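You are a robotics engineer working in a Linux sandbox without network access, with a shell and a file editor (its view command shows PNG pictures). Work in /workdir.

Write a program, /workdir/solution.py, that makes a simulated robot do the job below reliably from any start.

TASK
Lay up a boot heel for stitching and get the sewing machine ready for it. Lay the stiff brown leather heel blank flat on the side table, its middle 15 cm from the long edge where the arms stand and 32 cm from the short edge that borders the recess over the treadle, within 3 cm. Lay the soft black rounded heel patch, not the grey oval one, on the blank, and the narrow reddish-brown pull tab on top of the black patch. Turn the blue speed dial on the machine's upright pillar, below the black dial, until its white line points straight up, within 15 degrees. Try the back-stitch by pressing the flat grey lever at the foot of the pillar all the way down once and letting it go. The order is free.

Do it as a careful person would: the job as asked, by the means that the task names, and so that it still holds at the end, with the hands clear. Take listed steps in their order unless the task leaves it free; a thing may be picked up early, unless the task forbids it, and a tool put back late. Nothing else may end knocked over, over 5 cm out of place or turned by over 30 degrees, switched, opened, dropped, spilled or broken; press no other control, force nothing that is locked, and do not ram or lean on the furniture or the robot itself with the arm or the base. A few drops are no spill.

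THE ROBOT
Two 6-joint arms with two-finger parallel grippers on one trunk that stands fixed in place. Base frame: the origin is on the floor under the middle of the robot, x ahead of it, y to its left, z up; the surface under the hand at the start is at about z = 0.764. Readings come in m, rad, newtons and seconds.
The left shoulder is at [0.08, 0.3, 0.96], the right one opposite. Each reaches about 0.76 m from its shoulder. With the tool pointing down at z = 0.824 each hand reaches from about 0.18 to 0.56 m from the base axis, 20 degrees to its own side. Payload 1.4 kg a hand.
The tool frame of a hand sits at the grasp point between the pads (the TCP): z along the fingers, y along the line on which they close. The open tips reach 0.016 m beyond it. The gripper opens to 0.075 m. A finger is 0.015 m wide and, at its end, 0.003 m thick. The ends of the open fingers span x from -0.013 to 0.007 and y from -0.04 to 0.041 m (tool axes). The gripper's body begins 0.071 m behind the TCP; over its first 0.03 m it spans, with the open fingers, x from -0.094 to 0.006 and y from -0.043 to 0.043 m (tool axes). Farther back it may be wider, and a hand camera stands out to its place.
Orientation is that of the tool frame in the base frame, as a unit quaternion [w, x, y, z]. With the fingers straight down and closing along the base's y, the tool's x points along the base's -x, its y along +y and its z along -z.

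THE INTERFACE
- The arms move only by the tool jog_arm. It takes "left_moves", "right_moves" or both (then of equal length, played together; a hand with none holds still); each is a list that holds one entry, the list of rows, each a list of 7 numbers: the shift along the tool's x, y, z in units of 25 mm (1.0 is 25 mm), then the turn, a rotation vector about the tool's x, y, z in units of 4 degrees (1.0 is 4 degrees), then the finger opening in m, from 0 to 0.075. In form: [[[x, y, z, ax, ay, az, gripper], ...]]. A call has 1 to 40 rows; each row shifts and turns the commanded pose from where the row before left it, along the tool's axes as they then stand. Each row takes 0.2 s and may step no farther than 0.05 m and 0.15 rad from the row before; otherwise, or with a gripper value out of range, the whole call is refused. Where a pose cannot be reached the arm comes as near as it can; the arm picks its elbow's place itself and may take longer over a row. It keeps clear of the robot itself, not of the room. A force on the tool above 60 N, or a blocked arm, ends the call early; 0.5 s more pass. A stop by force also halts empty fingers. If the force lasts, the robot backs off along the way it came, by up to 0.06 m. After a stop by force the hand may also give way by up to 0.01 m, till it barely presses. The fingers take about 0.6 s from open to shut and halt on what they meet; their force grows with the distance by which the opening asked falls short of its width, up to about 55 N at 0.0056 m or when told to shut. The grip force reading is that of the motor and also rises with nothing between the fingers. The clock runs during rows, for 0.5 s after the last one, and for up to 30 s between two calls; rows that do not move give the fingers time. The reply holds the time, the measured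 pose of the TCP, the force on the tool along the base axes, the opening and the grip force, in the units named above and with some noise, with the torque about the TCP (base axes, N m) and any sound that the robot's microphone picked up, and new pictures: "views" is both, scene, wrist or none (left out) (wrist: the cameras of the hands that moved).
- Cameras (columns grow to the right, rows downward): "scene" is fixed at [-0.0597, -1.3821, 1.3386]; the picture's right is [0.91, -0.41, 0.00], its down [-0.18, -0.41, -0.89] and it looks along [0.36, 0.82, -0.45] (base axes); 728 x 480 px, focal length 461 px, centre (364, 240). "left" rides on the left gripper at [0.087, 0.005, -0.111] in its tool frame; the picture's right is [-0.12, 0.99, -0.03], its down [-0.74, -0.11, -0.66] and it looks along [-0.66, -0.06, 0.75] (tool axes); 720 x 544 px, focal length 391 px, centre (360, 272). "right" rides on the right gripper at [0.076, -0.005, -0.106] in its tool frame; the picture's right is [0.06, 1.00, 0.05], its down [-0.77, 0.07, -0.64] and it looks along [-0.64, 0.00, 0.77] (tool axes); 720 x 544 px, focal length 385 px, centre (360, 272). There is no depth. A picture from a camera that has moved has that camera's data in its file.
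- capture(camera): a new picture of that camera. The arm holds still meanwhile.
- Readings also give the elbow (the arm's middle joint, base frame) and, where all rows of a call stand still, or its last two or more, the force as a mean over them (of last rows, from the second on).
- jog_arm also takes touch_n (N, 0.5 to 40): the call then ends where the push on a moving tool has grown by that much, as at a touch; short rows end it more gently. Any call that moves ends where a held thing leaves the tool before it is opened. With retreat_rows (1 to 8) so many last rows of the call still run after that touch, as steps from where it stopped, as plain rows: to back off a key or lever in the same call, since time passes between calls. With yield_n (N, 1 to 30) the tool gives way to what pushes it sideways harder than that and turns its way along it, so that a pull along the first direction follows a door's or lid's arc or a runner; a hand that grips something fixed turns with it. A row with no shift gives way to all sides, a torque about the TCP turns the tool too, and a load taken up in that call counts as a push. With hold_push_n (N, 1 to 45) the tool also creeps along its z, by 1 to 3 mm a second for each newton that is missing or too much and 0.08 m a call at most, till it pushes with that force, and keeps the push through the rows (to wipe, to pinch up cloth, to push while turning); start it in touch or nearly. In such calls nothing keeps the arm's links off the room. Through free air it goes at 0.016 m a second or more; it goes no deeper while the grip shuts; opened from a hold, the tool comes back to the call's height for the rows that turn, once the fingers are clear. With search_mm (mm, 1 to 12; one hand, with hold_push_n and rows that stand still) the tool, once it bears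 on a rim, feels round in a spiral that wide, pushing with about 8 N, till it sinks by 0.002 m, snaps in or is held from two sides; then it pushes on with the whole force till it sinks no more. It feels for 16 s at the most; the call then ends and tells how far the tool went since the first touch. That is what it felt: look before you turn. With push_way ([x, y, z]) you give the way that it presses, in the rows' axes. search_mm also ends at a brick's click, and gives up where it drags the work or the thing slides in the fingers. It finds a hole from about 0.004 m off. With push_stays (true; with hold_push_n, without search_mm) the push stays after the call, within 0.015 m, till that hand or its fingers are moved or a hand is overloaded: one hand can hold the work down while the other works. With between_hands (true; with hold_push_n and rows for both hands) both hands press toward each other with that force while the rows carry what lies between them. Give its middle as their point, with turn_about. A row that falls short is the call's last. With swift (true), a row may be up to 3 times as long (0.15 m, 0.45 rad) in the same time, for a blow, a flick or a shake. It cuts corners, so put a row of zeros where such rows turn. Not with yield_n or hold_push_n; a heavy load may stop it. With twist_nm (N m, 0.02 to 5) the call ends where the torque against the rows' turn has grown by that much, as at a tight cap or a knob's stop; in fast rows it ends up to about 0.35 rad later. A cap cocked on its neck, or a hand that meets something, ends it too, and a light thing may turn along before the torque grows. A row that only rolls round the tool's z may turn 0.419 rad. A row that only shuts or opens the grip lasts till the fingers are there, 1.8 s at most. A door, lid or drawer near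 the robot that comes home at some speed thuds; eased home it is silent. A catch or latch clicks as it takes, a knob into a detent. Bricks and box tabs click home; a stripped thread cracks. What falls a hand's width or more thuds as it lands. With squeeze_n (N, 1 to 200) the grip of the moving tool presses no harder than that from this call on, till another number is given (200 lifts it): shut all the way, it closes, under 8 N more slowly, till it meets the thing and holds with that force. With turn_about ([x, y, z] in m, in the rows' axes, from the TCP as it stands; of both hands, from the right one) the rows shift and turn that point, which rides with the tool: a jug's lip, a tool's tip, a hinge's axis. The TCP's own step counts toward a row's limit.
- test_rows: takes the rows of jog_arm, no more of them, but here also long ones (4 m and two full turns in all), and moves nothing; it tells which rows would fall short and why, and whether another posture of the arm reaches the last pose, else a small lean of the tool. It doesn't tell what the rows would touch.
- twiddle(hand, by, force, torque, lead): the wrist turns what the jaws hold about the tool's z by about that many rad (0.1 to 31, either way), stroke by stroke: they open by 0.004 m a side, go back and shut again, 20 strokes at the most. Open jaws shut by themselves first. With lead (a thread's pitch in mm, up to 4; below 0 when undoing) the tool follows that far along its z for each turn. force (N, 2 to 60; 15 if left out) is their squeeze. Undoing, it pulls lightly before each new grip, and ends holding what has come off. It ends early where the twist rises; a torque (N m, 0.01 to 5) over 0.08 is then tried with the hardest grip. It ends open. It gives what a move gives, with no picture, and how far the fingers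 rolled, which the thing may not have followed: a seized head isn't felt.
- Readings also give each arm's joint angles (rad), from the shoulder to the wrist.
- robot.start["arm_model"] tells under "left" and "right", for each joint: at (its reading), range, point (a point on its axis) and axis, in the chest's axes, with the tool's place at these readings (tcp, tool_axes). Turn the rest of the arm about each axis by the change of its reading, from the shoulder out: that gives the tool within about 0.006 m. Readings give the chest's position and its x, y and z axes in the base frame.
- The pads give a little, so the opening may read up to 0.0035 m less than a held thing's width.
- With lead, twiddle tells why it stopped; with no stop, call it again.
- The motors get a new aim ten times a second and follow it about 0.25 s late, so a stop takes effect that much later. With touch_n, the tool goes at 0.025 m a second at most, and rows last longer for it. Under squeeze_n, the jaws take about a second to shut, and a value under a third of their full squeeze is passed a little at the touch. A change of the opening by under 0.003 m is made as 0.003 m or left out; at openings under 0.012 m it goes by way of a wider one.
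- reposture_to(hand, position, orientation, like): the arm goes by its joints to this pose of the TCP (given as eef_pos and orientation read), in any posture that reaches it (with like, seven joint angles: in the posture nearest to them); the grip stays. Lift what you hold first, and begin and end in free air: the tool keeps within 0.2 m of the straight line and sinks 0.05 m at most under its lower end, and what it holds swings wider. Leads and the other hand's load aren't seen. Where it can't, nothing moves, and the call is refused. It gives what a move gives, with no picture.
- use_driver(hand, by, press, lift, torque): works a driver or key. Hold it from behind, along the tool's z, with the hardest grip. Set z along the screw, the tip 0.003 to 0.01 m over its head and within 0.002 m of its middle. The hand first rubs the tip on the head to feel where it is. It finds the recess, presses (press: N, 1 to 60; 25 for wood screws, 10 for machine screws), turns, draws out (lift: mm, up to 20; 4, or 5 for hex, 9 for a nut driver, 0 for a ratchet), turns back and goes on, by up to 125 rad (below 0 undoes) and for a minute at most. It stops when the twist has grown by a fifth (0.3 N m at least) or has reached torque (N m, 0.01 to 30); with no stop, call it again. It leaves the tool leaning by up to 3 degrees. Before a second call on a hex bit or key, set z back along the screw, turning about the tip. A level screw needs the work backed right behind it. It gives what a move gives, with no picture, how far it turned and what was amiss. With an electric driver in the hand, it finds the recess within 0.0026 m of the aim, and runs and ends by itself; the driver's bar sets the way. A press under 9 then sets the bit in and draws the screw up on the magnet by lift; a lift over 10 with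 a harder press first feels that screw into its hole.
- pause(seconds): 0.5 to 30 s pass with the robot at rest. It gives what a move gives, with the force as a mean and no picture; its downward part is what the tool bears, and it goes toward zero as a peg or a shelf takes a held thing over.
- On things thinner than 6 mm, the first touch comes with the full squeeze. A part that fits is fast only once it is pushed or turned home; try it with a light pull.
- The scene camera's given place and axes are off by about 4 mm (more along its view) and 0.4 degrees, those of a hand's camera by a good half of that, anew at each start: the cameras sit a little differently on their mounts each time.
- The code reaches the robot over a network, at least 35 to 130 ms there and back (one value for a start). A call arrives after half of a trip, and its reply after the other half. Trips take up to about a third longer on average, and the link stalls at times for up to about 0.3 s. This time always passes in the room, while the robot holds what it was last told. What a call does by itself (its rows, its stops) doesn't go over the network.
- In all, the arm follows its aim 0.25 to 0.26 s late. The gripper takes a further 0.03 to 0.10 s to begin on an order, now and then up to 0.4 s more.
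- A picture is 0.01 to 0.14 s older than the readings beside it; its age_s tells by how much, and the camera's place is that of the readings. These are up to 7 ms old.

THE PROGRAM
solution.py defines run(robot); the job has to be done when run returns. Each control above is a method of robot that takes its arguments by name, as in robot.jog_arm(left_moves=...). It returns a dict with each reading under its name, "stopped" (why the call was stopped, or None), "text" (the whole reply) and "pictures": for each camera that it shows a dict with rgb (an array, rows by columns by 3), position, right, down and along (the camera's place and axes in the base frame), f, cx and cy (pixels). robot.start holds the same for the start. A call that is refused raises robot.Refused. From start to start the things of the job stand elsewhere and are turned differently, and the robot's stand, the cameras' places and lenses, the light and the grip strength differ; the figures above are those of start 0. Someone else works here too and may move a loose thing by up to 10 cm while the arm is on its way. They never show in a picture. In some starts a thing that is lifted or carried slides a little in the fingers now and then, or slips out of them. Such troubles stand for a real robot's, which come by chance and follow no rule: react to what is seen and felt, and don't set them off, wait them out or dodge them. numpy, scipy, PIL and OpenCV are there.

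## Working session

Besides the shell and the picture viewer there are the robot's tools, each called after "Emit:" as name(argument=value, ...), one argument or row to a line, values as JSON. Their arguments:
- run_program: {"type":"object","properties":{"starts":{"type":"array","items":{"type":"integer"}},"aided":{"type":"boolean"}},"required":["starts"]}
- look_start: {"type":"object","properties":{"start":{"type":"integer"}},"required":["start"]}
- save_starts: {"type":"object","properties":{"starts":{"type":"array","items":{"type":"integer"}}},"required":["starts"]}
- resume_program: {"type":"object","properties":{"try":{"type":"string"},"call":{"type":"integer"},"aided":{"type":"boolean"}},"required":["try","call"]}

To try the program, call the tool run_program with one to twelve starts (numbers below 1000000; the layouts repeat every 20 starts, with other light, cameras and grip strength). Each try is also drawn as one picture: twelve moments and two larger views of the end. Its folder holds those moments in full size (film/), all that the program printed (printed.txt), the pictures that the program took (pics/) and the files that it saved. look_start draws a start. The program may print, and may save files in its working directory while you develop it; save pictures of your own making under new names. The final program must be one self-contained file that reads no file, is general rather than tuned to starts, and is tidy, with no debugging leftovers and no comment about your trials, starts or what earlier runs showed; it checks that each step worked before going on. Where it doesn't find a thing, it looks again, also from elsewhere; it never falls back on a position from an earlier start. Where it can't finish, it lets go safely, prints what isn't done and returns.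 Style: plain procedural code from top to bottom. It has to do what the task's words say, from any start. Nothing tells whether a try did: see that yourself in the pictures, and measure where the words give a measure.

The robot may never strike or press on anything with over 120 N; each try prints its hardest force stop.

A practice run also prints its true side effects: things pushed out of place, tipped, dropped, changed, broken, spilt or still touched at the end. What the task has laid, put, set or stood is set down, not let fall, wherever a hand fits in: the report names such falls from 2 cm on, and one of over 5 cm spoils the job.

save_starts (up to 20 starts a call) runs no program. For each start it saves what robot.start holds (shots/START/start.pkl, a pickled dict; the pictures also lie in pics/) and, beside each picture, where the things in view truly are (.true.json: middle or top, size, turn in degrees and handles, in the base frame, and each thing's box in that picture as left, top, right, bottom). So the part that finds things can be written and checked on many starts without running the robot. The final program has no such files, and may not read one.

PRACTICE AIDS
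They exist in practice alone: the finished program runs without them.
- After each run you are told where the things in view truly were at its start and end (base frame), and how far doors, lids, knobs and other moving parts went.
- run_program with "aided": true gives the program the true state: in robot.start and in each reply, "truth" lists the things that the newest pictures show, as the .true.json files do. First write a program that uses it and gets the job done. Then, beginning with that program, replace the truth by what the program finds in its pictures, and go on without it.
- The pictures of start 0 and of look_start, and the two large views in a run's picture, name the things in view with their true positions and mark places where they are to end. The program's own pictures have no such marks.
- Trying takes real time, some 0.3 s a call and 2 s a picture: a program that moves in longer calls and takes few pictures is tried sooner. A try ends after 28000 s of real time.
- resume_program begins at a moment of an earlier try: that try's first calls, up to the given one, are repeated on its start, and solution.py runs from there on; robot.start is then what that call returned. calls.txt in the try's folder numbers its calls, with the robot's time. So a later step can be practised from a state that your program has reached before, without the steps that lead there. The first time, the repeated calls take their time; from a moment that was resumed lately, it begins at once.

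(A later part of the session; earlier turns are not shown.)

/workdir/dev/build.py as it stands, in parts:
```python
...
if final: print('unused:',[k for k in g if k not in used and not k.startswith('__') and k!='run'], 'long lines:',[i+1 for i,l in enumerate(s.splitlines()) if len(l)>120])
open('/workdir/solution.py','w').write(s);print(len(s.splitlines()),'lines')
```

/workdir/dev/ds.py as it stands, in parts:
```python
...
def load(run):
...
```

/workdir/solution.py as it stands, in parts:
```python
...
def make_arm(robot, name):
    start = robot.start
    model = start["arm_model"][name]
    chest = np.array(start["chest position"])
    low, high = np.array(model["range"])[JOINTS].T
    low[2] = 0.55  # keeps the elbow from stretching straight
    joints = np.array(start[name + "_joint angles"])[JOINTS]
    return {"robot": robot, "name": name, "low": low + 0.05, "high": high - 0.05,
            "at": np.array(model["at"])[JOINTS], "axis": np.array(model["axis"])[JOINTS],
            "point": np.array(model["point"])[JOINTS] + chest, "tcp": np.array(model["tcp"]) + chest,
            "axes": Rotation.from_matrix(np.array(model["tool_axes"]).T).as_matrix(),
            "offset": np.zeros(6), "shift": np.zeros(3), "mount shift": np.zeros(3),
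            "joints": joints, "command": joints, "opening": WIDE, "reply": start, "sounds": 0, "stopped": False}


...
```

Emit:
run_program(
  starts=[600,604,607,609,615],
  aided=false,
)

```text
start 600: the program ran to its end; ended at 239 s after 123 calls; force stops 0; side effects: none; picture: runs/030_start600/film.png
truly, at the start (base frame, m): speed dial middle [0.617, 0.102, 0.939], turned to 55.0 degrees (shut -60.0, open 60.0); reverse lever middle [0.587, 0.161, 0.841], turned to -0.0 degrees (shut 0.0, open 14.0); flat heel counter blank middle [0.298, 0.041, 0.766], turned -4.0 degrees; front of the side table top [0.26, -0.59, 0.764], turned -94.0 degrees; black heel patch middle [0.503, -0.065, 0.765], its own corners [[0.462, -0.033, 0.765], [0.458, -0.092, 0.765], [0.545, -0.09, 0.765], [0.548, -0.047, 0.765]], 100% lying open; brown pull tab middle [0.498, -0.276, 0.765], its own corners [[0.437, -0.258, 0.765], [0.435, -0.285, 0.765], [0.56, -0.293, 0.765], [0.561, -0.267, 0.765]], 100% lying open; grey toe patch middle [0.244, -0.468, 0.765], its own corners [[0.201, -0.436, 0.765], [0.202, -0.502, 0.765], [0.287, -0.49, 0.765], [0.286, -0.445, 0.765]], 100% lying open; winder spindle middle [0.642, -0.221, 0.826], turned to 0.0 degrees (shut 0.0, open 360.0); green winder key middle [0.635, -0.16, 0.823], slid to -0.0 (shut 0.0, open 0.002); boot buckle middle [0.624, -0.466, 0.826], turned -58.0 degrees; stitch length dial middle [0.618, 0.132, 1.024], turned to 0.0 degrees (shut -60.0, open 60.0); boot buckle middle [0.707, -0.423, 0.83], turned -74.0 degrees; red bobbin middle [0.64, -0.095, 0.773], turned -94.0 degrees; spare boot upper middle [0.685, -0.506, 0.792], its own corners [[0.435, -0.44, 0.769], [0.426, -0.688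, 0.765], [0.934, -0.58, 0.765], [0.822, -0.369, 0.765]], 93% lying open; grey bobbin middle [0.643, -0.057, 0.773], turned -94.0 degrees; white bobbin middle [0.682, -0.098, 0.773], turned -94.0 degrees
truly, at the end (base frame, m): speed dial middle [0.617, 0.102, 0.939], turned to -0.1 degrees (shut -60.0, open 60.0); reverse lever middle [0.587, 0.161, 0.841], turned to -0.0 degrees (shut 0.0, open 14.0); flat heel counter blank middle [0.313, -0.191, 0.766], turned -4.0 degrees; front of the side table top [0.26, -0.59, 0.764], turned -94.0 degrees; black heel patch middle [0.311, -0.192, 0.769], its own corners [[0.27, -0.159, 0.769], [0.265, -0.219, 0.769], [0.352, -0.217, 0.769], [0.355, -0.174, 0.769]], 100% lying open; brown pull tab middle [0.307, -0.194, 0.771], its own corners [[0.246, -0.176, 0.771], [0.244, -0.203, 0.771], [0.369, -0.213, 0.771], [0.371, -0.186, 0.771]], 100% lying open; grey toe patch middle [0.244, -0.468, 0.765], its own corners [[0.201, -0.436, 0.765], [0.202, -0.502, 0.765], [0.287, -0.49, 0.765], [0.286, -0.445, 0.765]], 100% lying open; boot buckle middle [0.624, -0.466, 0.826], turned -58.0 degrees; spare boot upper middle [0.685, -0.506, 0.792], its own corners [[0.435, -0.44, 0.769], [0.426, -0.688, 0.765], [0.934, -0.58, 0.765], [0.822, -0.369, 0.765]], 93% lying open; winder spindle middle [0.642, -0.221, 0.826], turned to 0.0 degrees (shut 0.0, open 360.0); boot buckle middle [0.707, -0.423, 0.83], turned -74.0 degrees; boot upper at the machine middle [0.661, 0.597, 0.782], its own corners [[0.434, 0.667, 0.71], [0.413, 0.416, 0.723], [0.908, 0.517, 0.769], [0.8, 0.732, 0.765]], 93% lying open; stitch length dial middle [0.618, 0.132, 1.024], turned to 0.0 degrees (shut -60.0, open 60.0); green winder key middle [0.635,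 -0.16, 0.823], slid to -0.0 (shut 0.0, open 0.002)
truly, parts that move: speed dial turns from -60 (shut) to 60 (open) degrees: 55 at the start, -0.1 to 55 on the way, -0.1 at the end; reverse lever turns from 0 (shut) to 14 (open) degrees: -0 at the start, -0 to 14 on the way, -0 at the end; winder spindle turns from 0 (shut) to 360 (open) degrees: 0 at the start, 0 to 0 on the way, 0 at the end; green winder key slides from 0 (shut) to 2 (open) mm: -0 at the start, -0 to -0 on the way, -0 at the end; stitch length dial turns from -60 (shut) to 60 (open) degrees: 0 at the start, 0 to 0 on the way, 0 at the end; power switch turns from -12 (shut) to 12 (open) degrees: 12 at the start, 12 to 12 on the way, 12 at the end; handwheel turns from 0 (shut) to 360 (open) degrees: 0 at the start, 0 to 0 on the way, 0 at the end; lid of the mint box turns from 0 (shut) to 110 (open) degrees: -0 at the start, -0 to -0 on the way, -0 at the end
All done.

start 604: the program ran to its end; ended at 274 s after 143 calls; force stops 0; side effects: none; picture: runs/030_start604/film.png
truly, at the start (base frame, m): speed dial middle [0.584, 0.178, 0.938], turned to 55.0 degrees (shut -60.0, open 60.0); reverse lever middle [0.549, 0.234, 0.84], turned to -0.0 degrees (shut 0.0, open 14.0); flat heel counter blank middle [0.441, 0.075, 0.765], turned 0.0 degrees; front of the side table top [0.281, -0.539, 0.763], turned -90.0 degrees; black heel patch middle [0.483, 0.002, 0.764], its own corners [[0.439, 0.031, 0.764], [0.44, -0.028, 0.764], [0.526, -0.02, 0.764], [0.526, 0.024, 0.764]], 100% lying open; brown pull tab middle [0.494, -0.208, 0.764], its own corners [[0.432, -0.195, 0.764], [0.432, -0.222, 0.764], [0.557, -0.221, 0.764], [0.557, -0.194, 0.764]], 100%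 lying open; grey toe patch middle [0.256, -0.42, 0.764], its own corners [[0.21, -0.391, 0.764], [0.216, -0.457, 0.764], [0.3, -0.438, 0.764], [0.296, -0.393, 0.764]], 100% lying open; stitch length dial middle [0.583, 0.208, 1.023], turned to 0.0 degrees (shut -60.0, open 60.0); boot buckle middle [0.634, -0.388, 0.825], turned -53.0 degrees; spare boot upper middle [0.698, -0.423, 0.791], its own corners [[0.443, -0.377, 0.768], [0.454, -0.625, 0.764], [0.952, -0.478, 0.764], [0.825, -0.276, 0.764]], 93% lying open; power switch middle [0.567, 0.164, 1.126], turned to 12.0 degrees (shut -12.0, open 12.0); boot buckle middle [0.714, -0.339, 0.829], turned -69.0 degrees; black bobbin middle [0.587, 0.069, 0.772], turned -89.0 degrees; hook cover middle [0.625, 0.53, 0.928], turned to -0.0 degrees (shut 0.0, open 120.0); grey bobbin middle [0.588, 0.031, 0.772], turned -89.0 degrees; knee lifter middle [0.532, 0.295, 0.563], turned to -0.0 degrees (shut 0.0, open 14.0)
truly, at the end (base frame, m): reverse lever middle [0.549, 0.234, 0.84], turned to -0.0 degrees (shut 0.0, open 14.0); flat heel counter blank middle [0.289, -0.128, 0.765], turned -1.0 degrees; front of the side table top [0.281, -0.539, 0.763], turned -90.0 degrees; black heel patch middle [0.286, -0.129, 0.768], its own corners [[0.244, -0.099, 0.768], [0.242, -0.158, 0.768], [0.329, -0.152, 0.768], [0.33, -0.109, 0.768]], 100% lying open; brown pull tab middle [0.287, -0.131, 0.77], its own corners [[0.225, -0.115, 0.77], [0.224, -0.142, 0.77], [0.349, -0.146, 0.769], [0.349, -0.119, 0.77]], 100% lying open; grey toe patch middle [0.256, -0.42, 0.764], its own corners [[0.21, -0.391, 0.764], [0.216, -0.457, 0.764], [0.3, -0.438, 0.764], [0.296, -0.393, 0.764]], 100% lying open; thread tension nut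 middle [0.563, 0.507, 1.06], turned to 0.0 degrees (shut -90.0, open 90.0); blue pre-tension knob middle [0.562, 0.46, 1.131], turned to 0.0 degrees (shut -90.0, open 90.0); hook cover middle [0.625, 0.53, 0.928], turned to -0.0 degrees (shut 0.0, open 120.0); roller foot middle [0.614, 0.583, 0.959], turned to -0.0 degrees (shut 0.0, open 360.0); presser bar middle [0.619, 0.577, 0.989], slid to -0.0 (shut 0.0, open 0.012); boot buckle middle [0.634, -0.388, 0.825], turned -53.0 degrees; stitch length dial middle [0.583, 0.208, 1.023], turned to 0.0 degrees (shut -60.0, open 60.0); black buckle strap middle [0.527, -0.688, 0.764], its own corners [[0.447, -0.674, 0.764], [0.447, -0.703, 0.764], [0.608, -0.7, 0.764], [0.608, -0.674, 0.764]], 100% lying open; spare boot upper middle [0.698, -0.423, 0.791], its own corners [[0.443, -0.377, 0.768], [0.454, -0.625, 0.764], [0.952, -0.478, 0.764], [0.825, -0.276, 0.764]], 93% lying open; boot upper at the machine middle [0.59, 0.674, 0.781], its own corners [[0.358, 0.726, 0.709], [0.356, 0.475, 0.722], [0.842, 0.614, 0.768], [0.717, 0.819, 0.764]], 93% lying open
truly, parts that move: speed dial turns from -60 (shut) to 60 (open) degrees: 55 at the start, -0.9 to 55 on the way, -0.9 at the end; reverse lever turns from 0 (shut) to 14 (open) degrees: -0 at the start, -0 to 14 on the way, -0 at the end; stitch length dial turns from -60 (shut) to 60 (open) degrees: 0 at the start, 0 to 0 on the way, 0 at the end; power switch turns from -12 (shut) to 12 (open) degrees: 12 at the start, 12 to 12 on the way, 12 at the end; hook cover turns from 0 (shut) to 120 (open) degrees: -0 at the start, -0 to -0 on the way, -0 at the end; knee lifter turns from 0 (shut) to 14 (open) degrees: -0 at the start, -0 to -0 on the way, -0 at the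 end; green winder key slides from 0 (shut) to 2 (open) mm: -0 at the start, -0 to -0 on the way, -0 at the end; winder spindle turns from 0 (shut) to 360 (open) degrees: 0 at the start, 0 to 0 on the way, 0 at the end
All done.

start 607: the program ran to its end; ended at 931 s after 510 calls; force stops 0; side effects: none; picture: runs/030_start607/film.png
truly, at the start (base frame, m): speed dial middle [0.617, 0.201, 0.926], turned to 55.0 degrees (shut -60.0, open 60.0); reverse lever middle [0.581, 0.257, 0.828], turned to -0.0 degrees (shut 0.0, open 14.0); flat heel counter blank middle [0.269, -0.035, 0.753], turned 1.0 degrees; front of the side table top [0.321, -0.518, 0.751], turned -89.0 degrees; black heel patch middle [0.517, 0.025, 0.752], its own corners [[0.474, 0.054, 0.752], [0.474, -0.006, 0.752], [0.561, 0.004, 0.752], [0.56, 0.047, 0.752]], 100% lying open; brown pull tab middle [0.531, -0.185, 0.752], its own corners [[0.468, -0.173, 0.752], [0.468, -0.2, 0.752], [0.593, -0.198, 0.752], [0.593, -0.171, 0.752]], 100% lying open; grey toe patch middle [0.294, -0.399, 0.752], its own corners [[0.248, -0.37, 0.752], [0.255, -0.436, 0.752], [0.339, -0.417, 0.752], [0.334, -0.372, 0.752]], 100% lying open; stitch length dial middle [0.615, 0.231, 1.011], turned to 0.0 degrees (shut -60.0, open 60.0); boot buckle middle [0.672, -0.364, 0.813], turned -53.0 degrees; power switch middle [0.6, 0.188, 1.113], turned to 12.0 degrees (shut -12.0, open 12.0); spare boot upper middle [0.736, -0.398, 0.778], its own corners [[0.481, -0.355, 0.756], [0.494, -0.603, 0.752], [0.991, -0.451, 0.752], [0.862, -0.25, 0.751]], 93% lying open; blue pre-tension knob middle [0.592, 0.484, 1.119], turned to 0.0 degrees (shut -90.0, open 90.0); empty bobbin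 middle [0.648, 0.082, 0.76], turned -78.0 degrees; green winder key middle [0.657, -0.058, 0.81], slid to -0.0 (shut 0.0, open 0.002); boot buckle middle [0.751, -0.314, 0.816], turned -69.0 degrees; hook cover middle [0.655, 0.554, 0.916], turned to -0.0 degrees (shut 0.0, open 120.0)
truly, at the end (base frame, m): speed dial middle [0.617, 0.201, 0.926], turned to -2.3 degrees (shut -60.0, open 60.0); reverse lever middle [0.581, 0.257, 0.828], turned to -0.0 degrees (shut 0.0, open 14.0); flat heel counter blank middle [0.33, -0.113, 0.753], turned 0.0 degrees; front of the side table top [0.321, -0.518, 0.751], turned -89.0 degrees; black heel patch middle [0.329, -0.112, 0.758], its own corners [[0.283, -0.088, 0.755], [0.29, -0.147, 0.755], [0.375, -0.128, 0.758], [0.37, -0.085, 0.757]], 100% lying open; brown pull tab middle [0.348, -0.13, 0.76], its own corners [[0.284, -0.135, 0.76], [0.292, -0.16, 0.755], [0.412, -0.125, 0.76], [0.404, -0.1, 0.767]], 100% lying open; grey toe patch middle [0.294, -0.399, 0.752], its own corners [[0.248, -0.37, 0.752], [0.255, -0.436, 0.752], [0.339, -0.417, 0.752], [0.334, -0.372, 0.752]], 100% lying open; stitch length dial middle [0.615, 0.231, 1.011], turned to 0.0 degrees (shut -60.0, open 60.0); hook cover middle [0.655, 0.554, 0.916], turned to -0.0 degrees (shut 0.0, open 120.0); roller foot middle [0.643, 0.607, 0.947], turned to -0.0 degrees (shut 0.0, open 360.0); presser bar middle [0.648, 0.601, 0.977], slid to -0.0 (shut 0.0, open 0.012); boot buckle middle [0.672, -0.364, 0.813], turned -53.0 degrees; black buckle strap middle [0.568, -0.665, 0.752], its own corners [[0.487, -0.652, 0.752], [0.488, -0.68, 0.752], [0.649, -0.676, 0.752], [0.649, -0.65, 0.752]], 100% lying open; spare boot upper middle [0.736,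 -0.398, 0.778], its own corners [[0.481, -0.355, 0.756], [0.494, -0.603, 0.752], [0.991, -0.451, 0.752], [0.862, -0.25, 0.751]], 93% lying open; boot upper at the machine middle [0.618, 0.698, 0.769], its own corners [[0.386, 0.748, 0.696], [0.386, 0.497, 0.71], [0.871, 0.64, 0.755], [0.744, 0.844, 0.751]], 93% lying open; tan test scrap middle [0.54, -0.755, 0.752], its own corners [[0.497, -0.714, 0.752], [0.491, -0.787, 0.752], [0.583, -0.791, 0.752], [0.588, -0.728, 0.752]], 100% lying open
truly, parts that move: speed dial turns from -60 (shut) to 60 (open) degrees: 55 at the start, -2.3 to 55 on the way, -2.3 at the end; reverse lever turns from 0 (shut) to 14 (open) degrees: -0 at the start, -0 to 14 on the way, -0 at the end; stitch length dial turns from -60 (shut) to 60 (open) degrees: 0 at the start, 0 to 0 on the way, 0 at the end; power switch turns from -12 (shut) to 12 (open) degrees: 12 at the start, 12 to 12 on the way, 12 at the end; blue pre-tension knob turns from -90 (shut) to 90 (open) degrees: 0 at the start, 0 to 0 on the way, 0 at the end; green winder key slides from 0 (shut) to 2 (open) mm: -0 at the start, -0 to -0 on the way, -0 at the end; hook cover turns from 0 (shut) to 120 (open) degrees: -0 at the start, -0 to -0 on the way, -0 at the end; winder spindle turns from 0 (shut) to 360 (open) degrees: 0 at the start, 0 to 0 on the way, 0 at the end
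Trying again: the right arm stopped: stopped in row 1 (right hand): the held thing left the tool; the commanded pose is now the measured one.
Trying again: the right arm stopped: stopped in row 1 (right hand): the held thing left the tool; the commanded pose is now the measured one.
Trying again: the right arm stopped: stopped in row 1 (right hand): the held thing left the tool; the commanded pose is now the measured one.
Trying again: the right arm stopped: stopped in row 1 (right hand): the held thing left the tool; the commanded pose is now the measured one.
Trouble: the pull tab is nowhere to be seen.
Trouble: the pull tab is nowhere to be seen.
Not done: laying up the heel.

start 609: the program ran to its end; ended at 233 s after 123 calls; force stops 0; side effects: none; picture: runs/030_start609/film.png
truly, at the start (base frame, m): speed dial middle [0.609, 0.199, 0.932], turned to 55.0 degrees (shut -60.0, open 60.0); reverse lever middle [0.57, 0.253, 0.834], turned to -0.0 degrees (shut 0.0, open 14.0); flat heel counter blank middle [0.253, -0.086, 0.759], turned 4.0 degrees; front of the side table top [0.357, -0.537, 0.757], turned -86.0 degrees; black heel patch middle [0.521, 0.017, 0.758], its own corners [[0.475, 0.043, 0.758], [0.48, -0.016, 0.758], [0.565, -0.001, 0.758], [0.562, 0.042, 0.758]], 100% lying open; brown pull tab middle [0.546, -0.192, 0.758], its own corners [[0.483, -0.183, 0.758], [0.485, -0.21, 0.758], [0.61, -0.2, 0.758], [0.608, -0.173, 0.758]], 100% lying open; grey toe patch middle [0.323, -0.419, 0.758], its own corners [[0.276, -0.393, 0.758], [0.286, -0.459, 0.758], [0.369, -0.434, 0.758], [0.361, -0.39, 0.758]], 100% lying open; stitch length dial middle [0.606, 0.229, 1.017], turned to 0.0 degrees (shut -60.0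, open 60.0); boot buckle middle [0.699, -0.362, 0.819], turned -49.0 degrees; power switch middle [0.593, 0.185, 1.119], turned to 12.0 degrees (shut -12.0, open 12.0); knee lifter middle [0.55, 0.313, 0.557], turned to -0.0 degrees (shut 0.0, open 14.0); spare boot upper middle [0.765, -0.392, 0.785], its own corners [[0.507, -0.364, 0.762], [0.535, -0.611, 0.758], [1.022, -0.429, 0.758], [0.881, -0.236, 0.758]], 93% lying open; boot buckle middle [0.774, -0.307, 0.822], turned -65.0 degrees; handwheel middle [0.672, 0.13, 1.132], turned to 0.0 degrees (shut 0.0, open 360.0); red bobbin dish middle [0.696, 0.048, 0.764], turned -102.0 degrees; red bobbin middle [0.668, 0.015, 0.766], turned -102.0 degrees
truly, at the end (base frame, m): speed dial middle [0.609, 0.199, 0.932], turned to -1.2 degrees (shut -60.0, open 60.0); reverse lever middle [0.57, 0.253, 0.834], turned to -0.0 degrees (shut 0.0, open 14.0); flat heel counter blank middle [0.353, -0.133, 0.759], turned 5.0 degrees; front of the side table top [0.357, -0.537, 0.757], turned -86.0 degrees; black heel patch middle [0.353, -0.134, 0.762], its own corners [[0.307, -0.108, 0.762], [0.312, -0.167, 0.762], [0.398, -0.152, 0.762], [0.394, -0.108, 0.762]], 100% lying open; brown pull tab middle [0.354, -0.136, 0.764], its own corners [[0.291, -0.127, 0.764], [0.293, -0.154, 0.764], [0.418, -0.145, 0.763], [0.416, -0.118, 0.763]], 100% lying open; grey toe patch middle [0.323, -0.419, 0.758], its own corners [[0.276, -0.393, 0.758], [0.286, -0.459, 0.758], [0.369, -0.434, 0.758], [0.361, -0.39, 0.758]], 100% lying open; hook cover middle [0.626, 0.554, 0.922], turned to -0.0 degrees (shut 0.0, open 120.0); stitch length dial middle [0.606, 0.229, 1.017], turned to 0.0 degrees (shut -60.0, open 60.0); power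 switch middle [0.593, 0.185, 1.119], turned to 12.0 degrees (shut -12.0, open 12.0); boot buckle middle [0.699, -0.362, 0.819], turned -49.0 degrees; boot upper at the machine middle [0.581, 0.695, 0.775], its own corners [[0.346, 0.731, 0.702], [0.361, 0.481, 0.716], [0.836, 0.652, 0.761], [0.698, 0.849, 0.758]], 93% lying open; black buckle strap middle [0.613, -0.668, 0.758], its own corners [[0.531, -0.66, 0.758], [0.533, -0.688, 0.758], [0.694, -0.675, 0.758], [0.692, -0.649, 0.758]], 100% lying open; spare boot upper middle [0.765, -0.392, 0.785], its own corners [[0.507, -0.364, 0.762], [0.535, -0.611, 0.758], [1.022, -0.429, 0.758], [0.881, -0.236, 0.758]], 93% lying open
truly, parts that move: speed dial turns from -60 (shut) to 60 (open) degrees: 55 at the start, -1.2 to 55 on the way, -1.2 at the end; reverse lever turns from 0 (shut) to 14 (open) degrees: -0 at the start, -0 to 14 on the way, -0 at the end; stitch length dial turns from -60 (shut) to 60 (open) degrees: 0 at the start, 0 to 0 on the way, 0 at the end; power switch turns from -12 (shut) to 12 (open) degrees: 12 at the start, 12 to 12 on the way, 12 at the end; knee lifter turns from 0 (shut) to 14 (open) degrees: -0 at the start, -0 to -0 on the way, -0 at the end; handwheel turns from 0 (shut) to 360 (open) degrees: 0 at the start, 0 to 0 on the way, 0 at the end; green winder key slides from 0 (shut) to 2 (open) mm: -0 at the start, -0 to -0 on the way, -0 at the end; winder spindle turns from 0 (shut) to 360 (open) degrees: 0 at the start, 0 to 0 on the way, 0 at the end
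All done.

start 615: the program ran to its end; ended at 308 s after 160 calls; force stops 0; side effects: none; picture: runs/030_start615/film.png
truly, at the start (base frame, m): speed dial middle [0.587, 0.142, 0.938], turned to 55.0 degrees (shut -60.0, open 60.0); reverse lever middle [0.558, 0.201, 0.84], turned to -0.0 degrees (shut 0.0, open 14.0); flat heel counter blank middle [0.262, 0.038, 0.765], turned -5.0 degrees; front of the side table top [0.218, -0.543, 0.763], turned -95.0 degrees; black heel patch middle [0.47, -0.023, 0.764], its own corners [[0.429, 0.01, 0.764], [0.424, -0.049, 0.764], [0.511, -0.049, 0.764], [0.515, -0.005, 0.764]], 100% lying open; brown pull tab middle [0.461, -0.233, 0.764], its own corners [[0.4, -0.214, 0.764], [0.398, -0.241, 0.764], [0.522, -0.252, 0.764], [0.524, -0.225, 0.764]], 100% lying open; boot buckle middle [0.583, -0.426, 0.825], turned -59.0 degrees; winder spindle middle [0.606, -0.181, 0.824], turned to 0.0 degrees (shut 0.0, open 360.0); grey toe patch middle [0.203, -0.421, 0.764], its own corners [[0.161, -0.388, 0.764], [0.161, -0.454, 0.764], [0.246, -0.444, 0.764], [0.246, -0.399, 0.764]], 100% lying open; stitch length dial middle [0.589, 0.172, 1.023], turned to 0.0 degrees (shut -60.0, open 60.0); green winder key middle [0.6, -0.12, 0.822], slid to -0.0 (shut 0.0, open 0.002); boot buckle middle [0.667, -0.384, 0.829], turned -75.0 degrees; spare boot upper middle [0.643, -0.467, 0.791], its own corners [[0.394, -0.397, 0.768], [0.381, -0.645, 0.764], [0.891, -0.546, 0.764], [0.783, -0.332, 0.764]], 93% lying open; red bobbin middle [0.594, -0.059, 0.772], turned -100.0 degrees; power switch middle [0.569, 0.131, 1.126], turned to 12.0 degrees (shut -12.0, open 12.0); knee lifter middle [0.547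, 0.264, 0.563], turned to -0.0 degrees (shut 0.0, open 14.0)
truly, at the end (base frame, m): speed dial middle [0.587, 0.142, 0.938], turned to -0.8 degrees (shut -60.0, open 60.0); reverse lever middle [0.558, 0.201, 0.84], turned to -0.0 degrees (shut 0.0, open 14.0); flat heel counter blank middle [0.272, -0.144, 0.765], turned -6.0 degrees; front of the side table top [0.218, -0.543, 0.763], turned -95.0 degrees; black heel patch middle [0.27, -0.146, 0.768], its own corners [[0.229, -0.112, 0.768], [0.224, -0.171, 0.768], [0.311, -0.172, 0.768], [0.315, -0.128, 0.768]], 100% lying open; brown pull tab middle [0.267, -0.148, 0.77], its own corners [[0.206, -0.128, 0.77], [0.204, -0.155, 0.77], [0.328, -0.168, 0.77], [0.331, -0.141, 0.77]], 100% lying open; grey toe patch middle [0.203, -0.421, 0.764], its own corners [[0.161, -0.388, 0.764], [0.161, -0.454, 0.764], [0.246, -0.444, 0.764], [0.246, -0.399, 0.764]], 100% lying open; boot buckle middle [0.583, -0.426, 0.825], turned -59.0 degrees; spare boot upper middle [0.643, -0.467, 0.791], its own corners [[0.394, -0.397, 0.768], [0.381, -0.645, 0.764], [0.891, -0.546, 0.764], [0.783, -0.332, 0.764]], 93% lying open; boot buckle middle [0.667, -0.384, 0.829], turned -75.0 degrees; stitch length dial middle [0.589, 0.172, 1.023], turned to 0.0 degrees (shut -60.0, open 60.0); black buckle strap middle [0.448, -0.714, 0.764], its own corners [[0.369, -0.693, 0.764], [0.367, -0.721, 0.764], [0.527, -0.734, 0.764], [0.53, -0.708, 0.764]], 100% lying open; winder spindle middle [0.606, -0.181, 0.824], turned to 0.0 degrees (shut 0.0, open 360.0); boot upper at the machine middle [0.64, 0.636, 0.781], its own corners [[0.415, 0.71, 0.709], [0.389, 0.46, 0.722], [0.886, 0.552, 0.768], [0.781, 0.768, 0.764]], 93% lying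 open; power switch middle [0.569, 0.131, 1.126], turned to 12.0 degrees (shut -12.0, open 12.0); green winder key middle [0.6, -0.12, 0.822], slid to -0.0 (shut 0.0, open 0.002)
truly, parts that move: speed dial turns from -60 (shut) to 60 (open) degrees: 55 at the start, -0.8 to 55 on the way, -0.8 at the end; reverse lever turns from 0 (shut) to 14 (open) degrees: -0 at the start, -0 to 14 on the way, -0 at the end; winder spindle turns from 0 (shut) to 360 (open) degrees: 0 at the start, 0 to 0 on the way, 0 at the end; stitch length dial turns from -60 (shut) to 60 (open) degrees: 0 at the start, 0 to 0 on the way, 0 at the end; green winder key slides from 0 (shut) to 2 (open) mm: -0 at the start, -0 to -0 on the way, -0 at the end; power switch turns from -12 (shut) to 12 (open) degrees: 12 at the start, 12 to 12 on the way, 12 at the end; knee lifter turns from 0 (shut) to 14 (open) degrees: -0 at the start, -0 to -0 on the way, -0 at the end; handwheel turns from 0 (shut) to 360 (open) degrees: 0 at the start, 0 to 0 on the way, 0 at the end
All done.
```

```bash
cd /workdir && R=runs/030_start607; awk '{printf "%s", ($4=="capture"?"C"$1" ":($4=="jog_arm"?".":"R"))} END{print ""}' $R/calls.txt; ls $R/pics | grep png | tr '\n' ' ' | cut -c1-3000
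```

```text
..C3 .C5 .C7 .C9 .C11 .C13 .C15 .C17 .C19 ..C22 .C24 .C26 .C28 .C30 .C32 .C34 .......C42 .C44 ..........................C71 ...........C83 .C85 .C87 .......C95 .........C105 .C107 .......C115 .......C123 .........C133 .........C143 .C145 .C147 .C149 .C151 .C153 .C155 .C157 .C159 .C161 .C163 .C165 .C167 .C169 ..........C180 .C182 .........C192 .C194 .C196 ......RR.C206 .C208 .C210 ...........C222 .C224 .........C234 .C236 .C238 .....RR.C247 .C249 .C251 ......C258 .........C268 .C270 .........C280 .C282 .C284 .........C294 .C296 .C298 .C300 .........C310 .C312 .C314 .C316 .......RR.C327 .C329 .C331 ......RR.C341 .C343 ..........C354 .C356 .C358 ......C365 .........C375 .C377 .C379 .C381 .C383 .C385 .C387 .C389 .C391 .C393 .C395 .C397 .C399 .C401 .C403 .C405 .C407 .C409 .C411 .C413 .C415 .C417 .C419 .C421 .C423 .C425 .C427 .C429 .C431 .C433 .C435 .C437 .....C443 ..C446 .C448 .C450 .C452 .C454 .C456 .C458 .C460 .C462 .C464 .C466 .C468 .C470 .C472 .C474 .C476 .C478 .C480 .C482 .C484 .C486 .C488 .C490 .C492 .C494 .C496 .C498 .C500 .C502 .C504 ......
000_left.png 000_right.png 000_scene.png 003_right.png 006_right.png 008_right.png 010_right.png 013_right.png 015_right.png 018_right.png 020_right.png 022_right.png 026_left.png 029_left.png 031_left.png 034_left.png 036_left.png 039_left.png 041_left.png 052_left.png 055_left.png 089_right.png 104_right.png 106_right.png 109_right.png 118_right.png 130_right.png 133_right.png 142_right.png 151_right.png 163_right.png 175_right.png 177_right.png 179_right.png 181_right.png 183_right.png 185_right.png 188_right.png 190_right.png 192_right.png 194_right.png 196_right.png 198_right.png 201_right.png 203_right.png 215_right.png 217_right.png 228_right.png 230_right.png 233_right.png 243_right.png 246_right.png 248_right.png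 261_right.png 263_right.png 274_right.png 276_right.png 278_right.png 288_right.png 290_right.png 292_right.png 300_right.png 311_right.png 313_right.png 324_right.png 326_right.png 328_right.png 339_right.png 341_right.png 343_right.png 345_right.png 356_right.png 358_right.png 360_right.png 362_right.png 374_right.png 376_right.png 378_right.png 388_right.png 390_right.png 402_right.png 404_right.png 406_right.png 414_right.png 424_right.png 426_right.png 428_right.png 430_right.png 433_right.png 435_right.png 437_right.png 439_right.png 441_right.png 443_right.png 445_right.png 447_right.png 449_right.png 451_right.png 453_right.png 455_right.png 457_right.png 460_right.png 462_right.png 464_right.png 466_right.png 468_right.png 470_right.png 472_right.png 474_right.png 476_right.png 478_right.png 480_right.png 482_right.png 484_right.png 487_right.png 489_right.png 495_right.png 498_right.png 500_right.png 502_right.png 504_right.png 506_right.png 508_right.png 510_right.png 512_right.png 515_right.png 517_right.png 519_right.png 521_right.png 523_right.png 525_right.png 527_right.png 529_right.png 531_right.png 533_right.png 535_right.png 537_right.png 539_right.png 541_right.png 544_right.png 546_right.png 548_right.png 550_right.png 552_right.png 554_right.png 556_right.png 558_right.png 
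```

View /workdir/runs/030_start607/film.png

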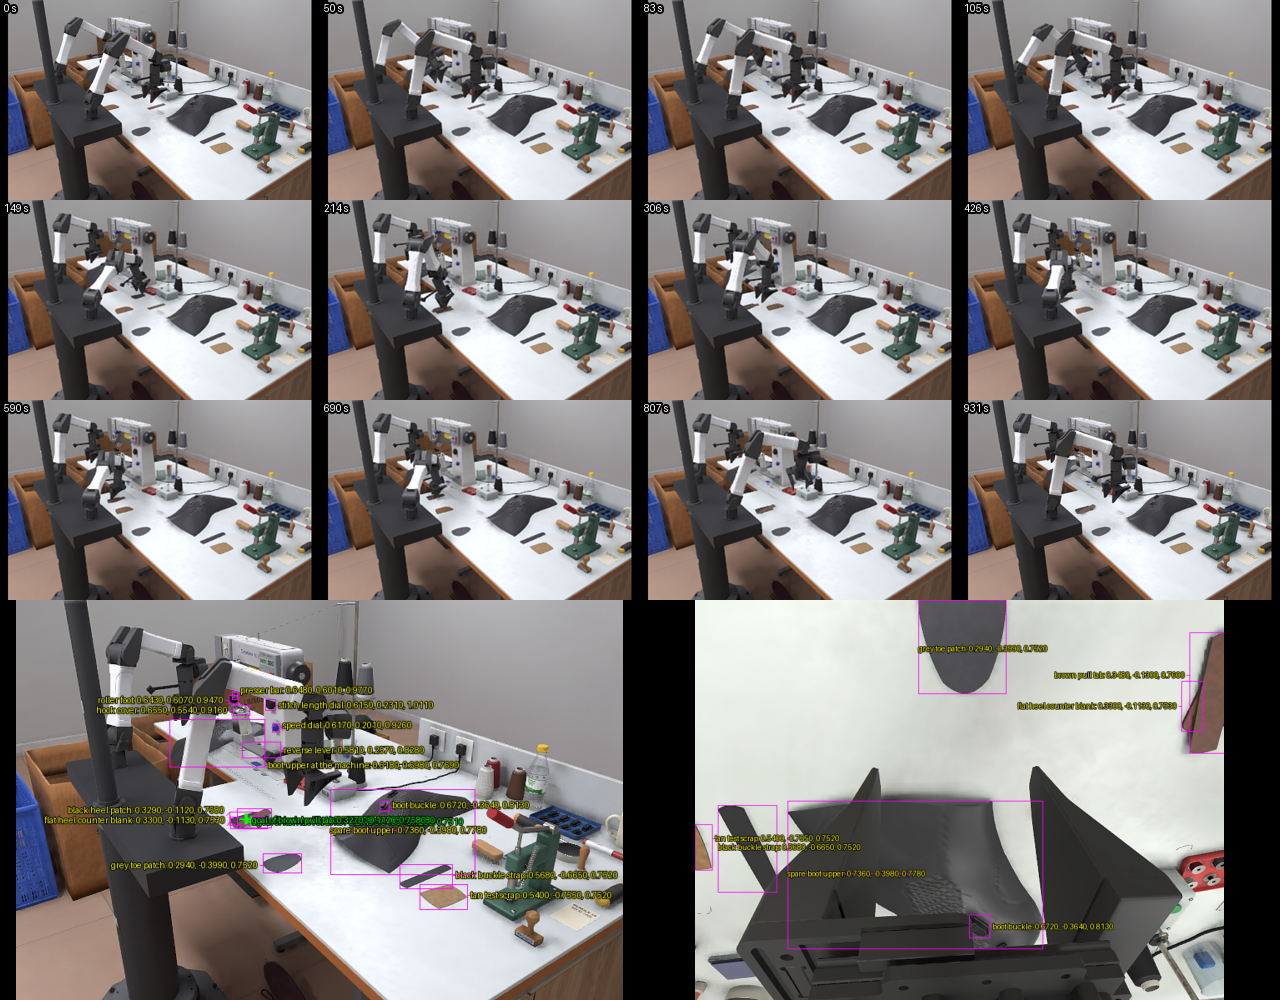

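```bash
cd /workdir && cat > dev/mont.py <<'EOF'
import sys,cv2,numpy as np,glob
R=sys.argv[1]; ids=sys.argv[3:]; cols=int(sys.argv[2])
w=1500//cols; h=w*544//720
ims=[]
for i in ids:
    f=glob.glob(f'{R}/pics/{int(i):03d}_*.png')[0]
    im=cv2.resize(cv2.imread(f),(w,h),interpolation=cv2.INTER_AREA); cv2.putText(im,i,(4,20),0,0.7,(0,0,255),2); ims.append(im)
while len(ims)%cols: ims.append(np.zeros_like(ims[0]))
cv2.imwrite('/tmp/m.png',np.vstack([np.hstack(ims[k:k+cols]) for k in range(0,len(ims),cols)]))
EOF
python3 dev/mont.py runs/030_start607 5 89 104 106 109 118 130 133 142 151 163 175 177 179 203 215 217 228 230 233 243 246 248 261 263 274
```

```text
(no output)
```

View /tmp/m.png

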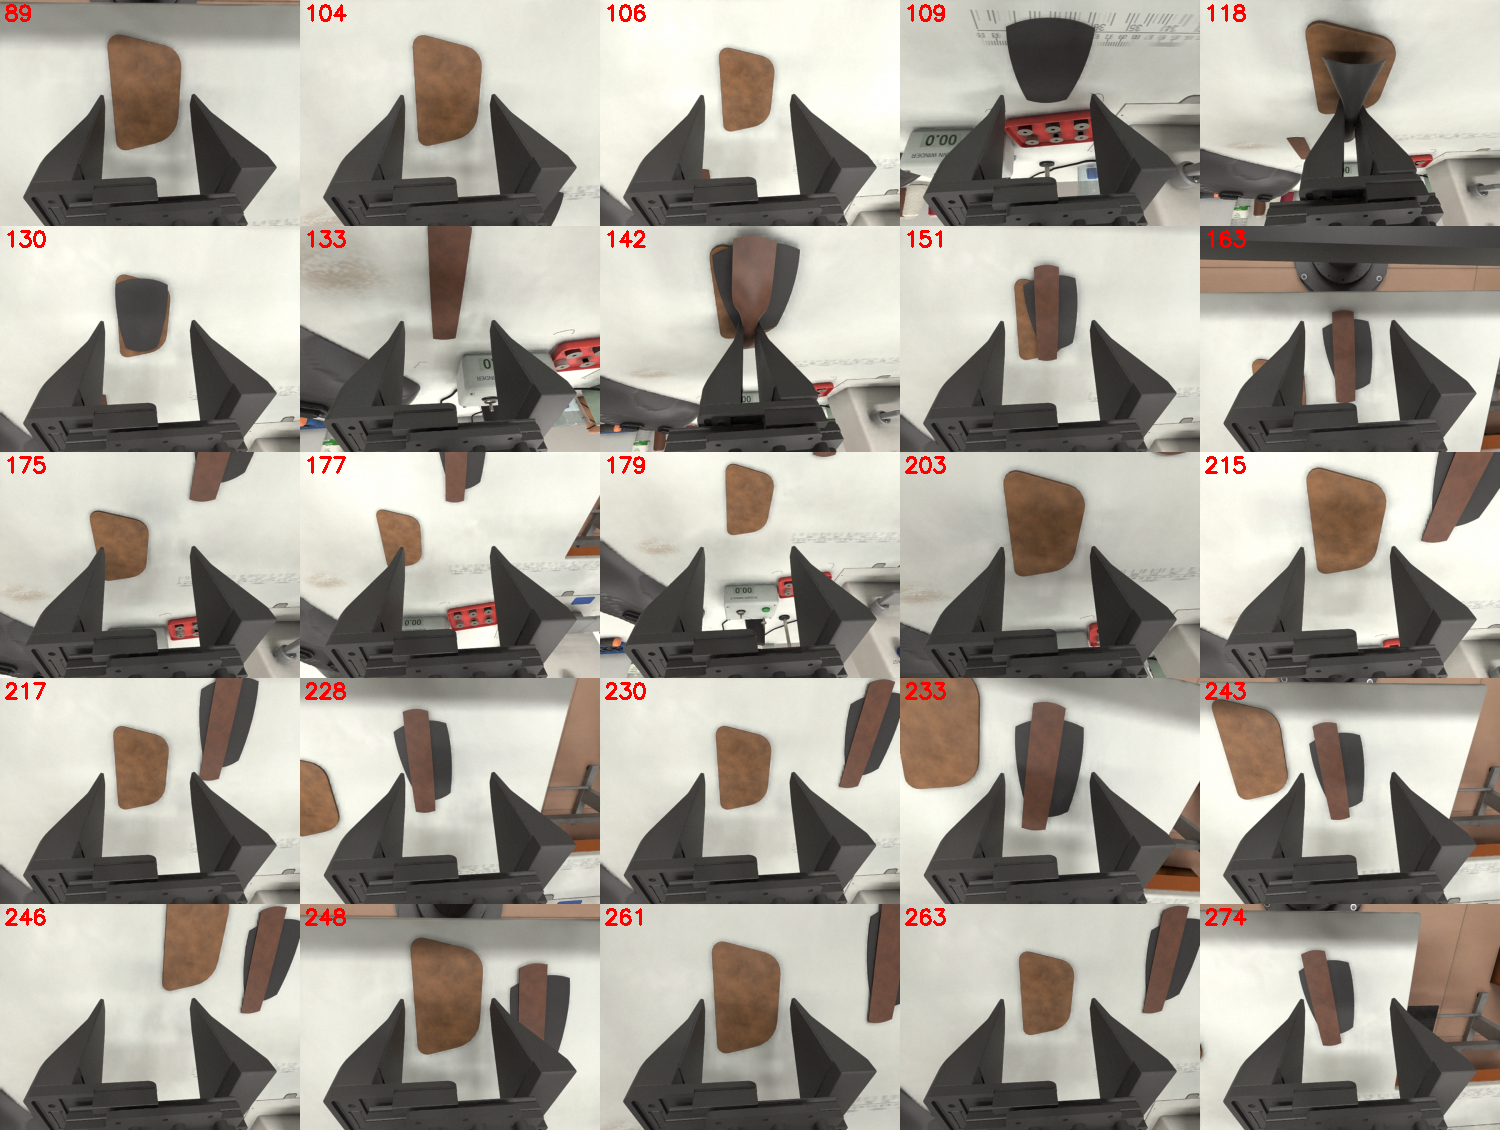

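```bash
cd /workdir && python3 dev/mont.py runs/030_start607 6 276 278 288 290 292 300 311 313 324 328 339 345 356 362 374 376 378 388 390 402 404 406 414 424 426 428 430 445 447 449
```

```text
(no output)
```

View /tmp/m.png

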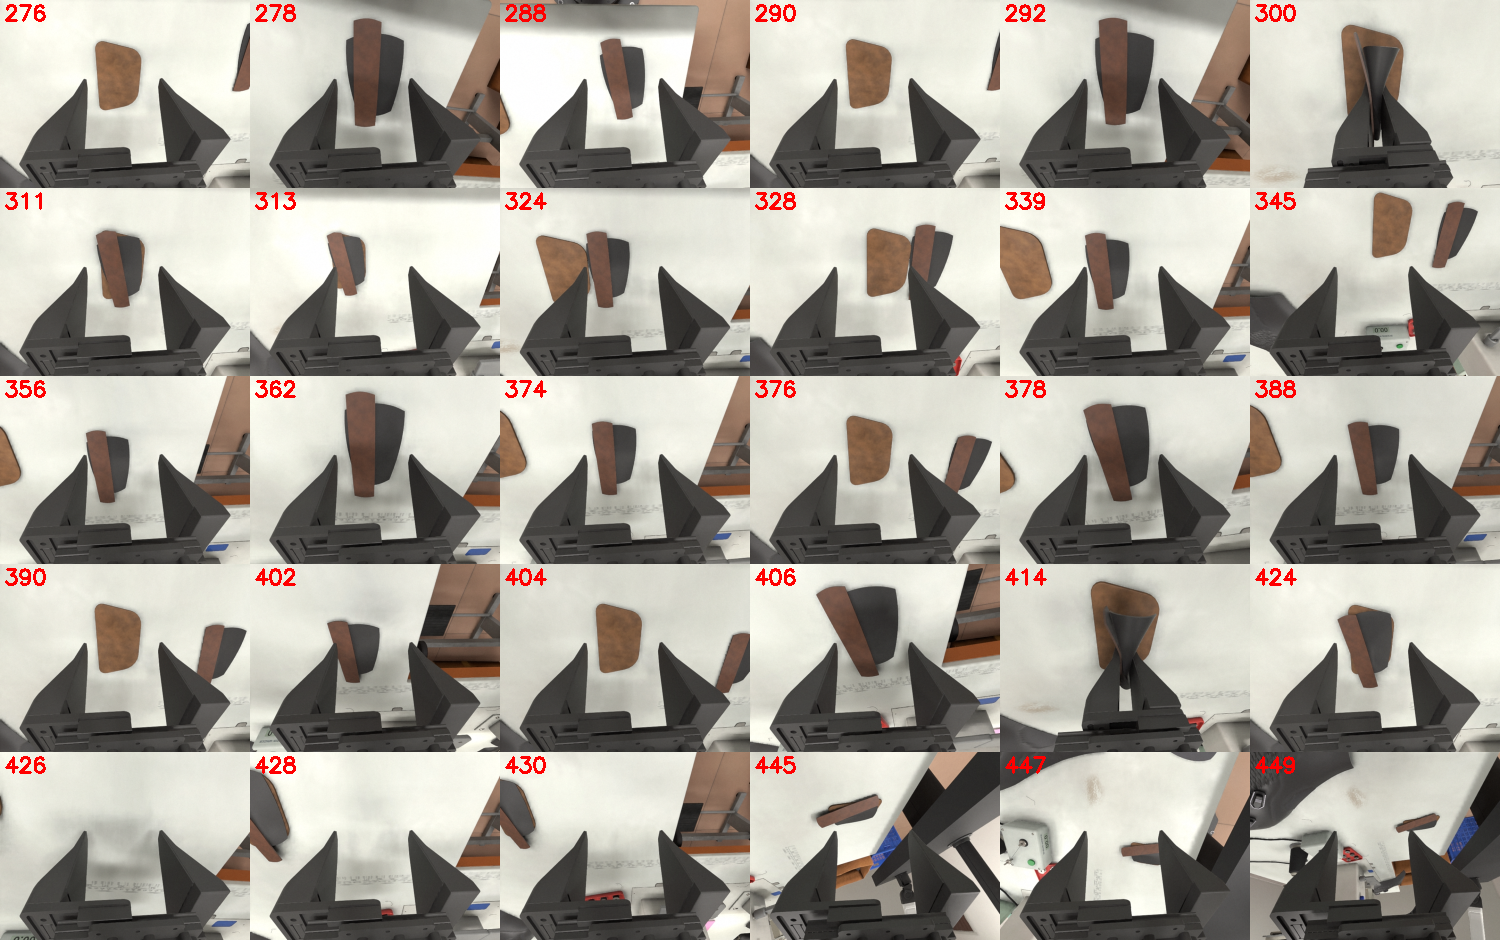

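```bash
cd /workdir && sed -n 105,116p runs/030_start607/calls.txt; cat runs/030_start607/pics/142_right.json; echo; cat > dev/carry1.py <<'EOF'
import numpy as np
from scipy.spatial.transform import Rotation as Ro
import json
np.set_printoptions(precision=3, suppress=True, linewidth=200)
END = __END__
def frame(p): return np.array(p['position']), Ro.from_matrix(np.stack([p[k] for k in ('right','down','along')],1)).as_matrix()
def pose(r): return np.array(r['right_eef_pos']), Ro.from_quat(np.roll(r['right_orientation'],-1)).as_matrix()
def run(robot):
    def tell(tag, r):
        c = robot.capture(camera='right'); s = robot.capture(camera='scene')
        T = {t['name']: t for t in c['truth'] + s['truth']}
        print(tag, r['right_eef_pos'], r['right_finger_gap'], r['stopped'], 'patch', T.get('black heel patch', {}).get('centre'), 'tab', {k: v for k, v in T.get('brown pull tab', {}).items() if 'corner' in k or k == 'centre'})
        return c['pictures']['right']
    pic = tell('start', robot.start)
    p0, R0 = pose(robot.start); c0, C0 = frame(pic); c1, C1 = frame(END)
    R1 = C1 @ C0.T @ R0; p1 = c1 + C1 @ C0.T @ (p0 - c0)
    n = 18; w = Ro.from_matrix(R0.T @ R1).as_rotvec() / n
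    rows = [list((R0 @ Ro.from_rotvec(w * k).as_matrix()).T @ (p1 - p0) / n / 0.025) + list(np.degrees(w) / 4) + [0.0065] for k in range(n)]
    rows = [[float(x) for x in r] for r in rows]
    for a, b in ((0, 6), (6, 9), (9, 12), (12, 15), (15, 18)):
        tell(b, robot.jog_arm(right_moves=[rows[a:b]]))
EOF
python3 - <<'EOF'
import json
j=json.load(open('/workdir/runs/030_start607/pics/142_right.json'))
open('/workdir/solution.py','w').write(open('/workdir/dev/carry1.py').read().replace('__END__',repr({k:j[k] for k in ('position','right','down','along')})))
EOF
```

```text
105 186.2 s capture
106 191.0 s jog_arm
107 191.1 s capture
108 193.3 s jog_arm
109 195.5 s jog_arm
110 196.7 s jog_arm
111 197.8 s jog_arm
112 202.0 s jog_arm
113 204.3 s jog_arm
114 208.7 s jog_arm
115 208.8 s capture
116 211.2 s jog_arm
{"position": [0.2061, -0.1244, 0.8633], "right": [-0.0867, 0.9936, 0.0723], "down": [0.5135, -0.0175, 0.8579], "along": [0.8537, 0.1115, -0.5087], "f": 423.8, "cx": 360.0, "cy": 272.0, "age_s": 0.022}
```

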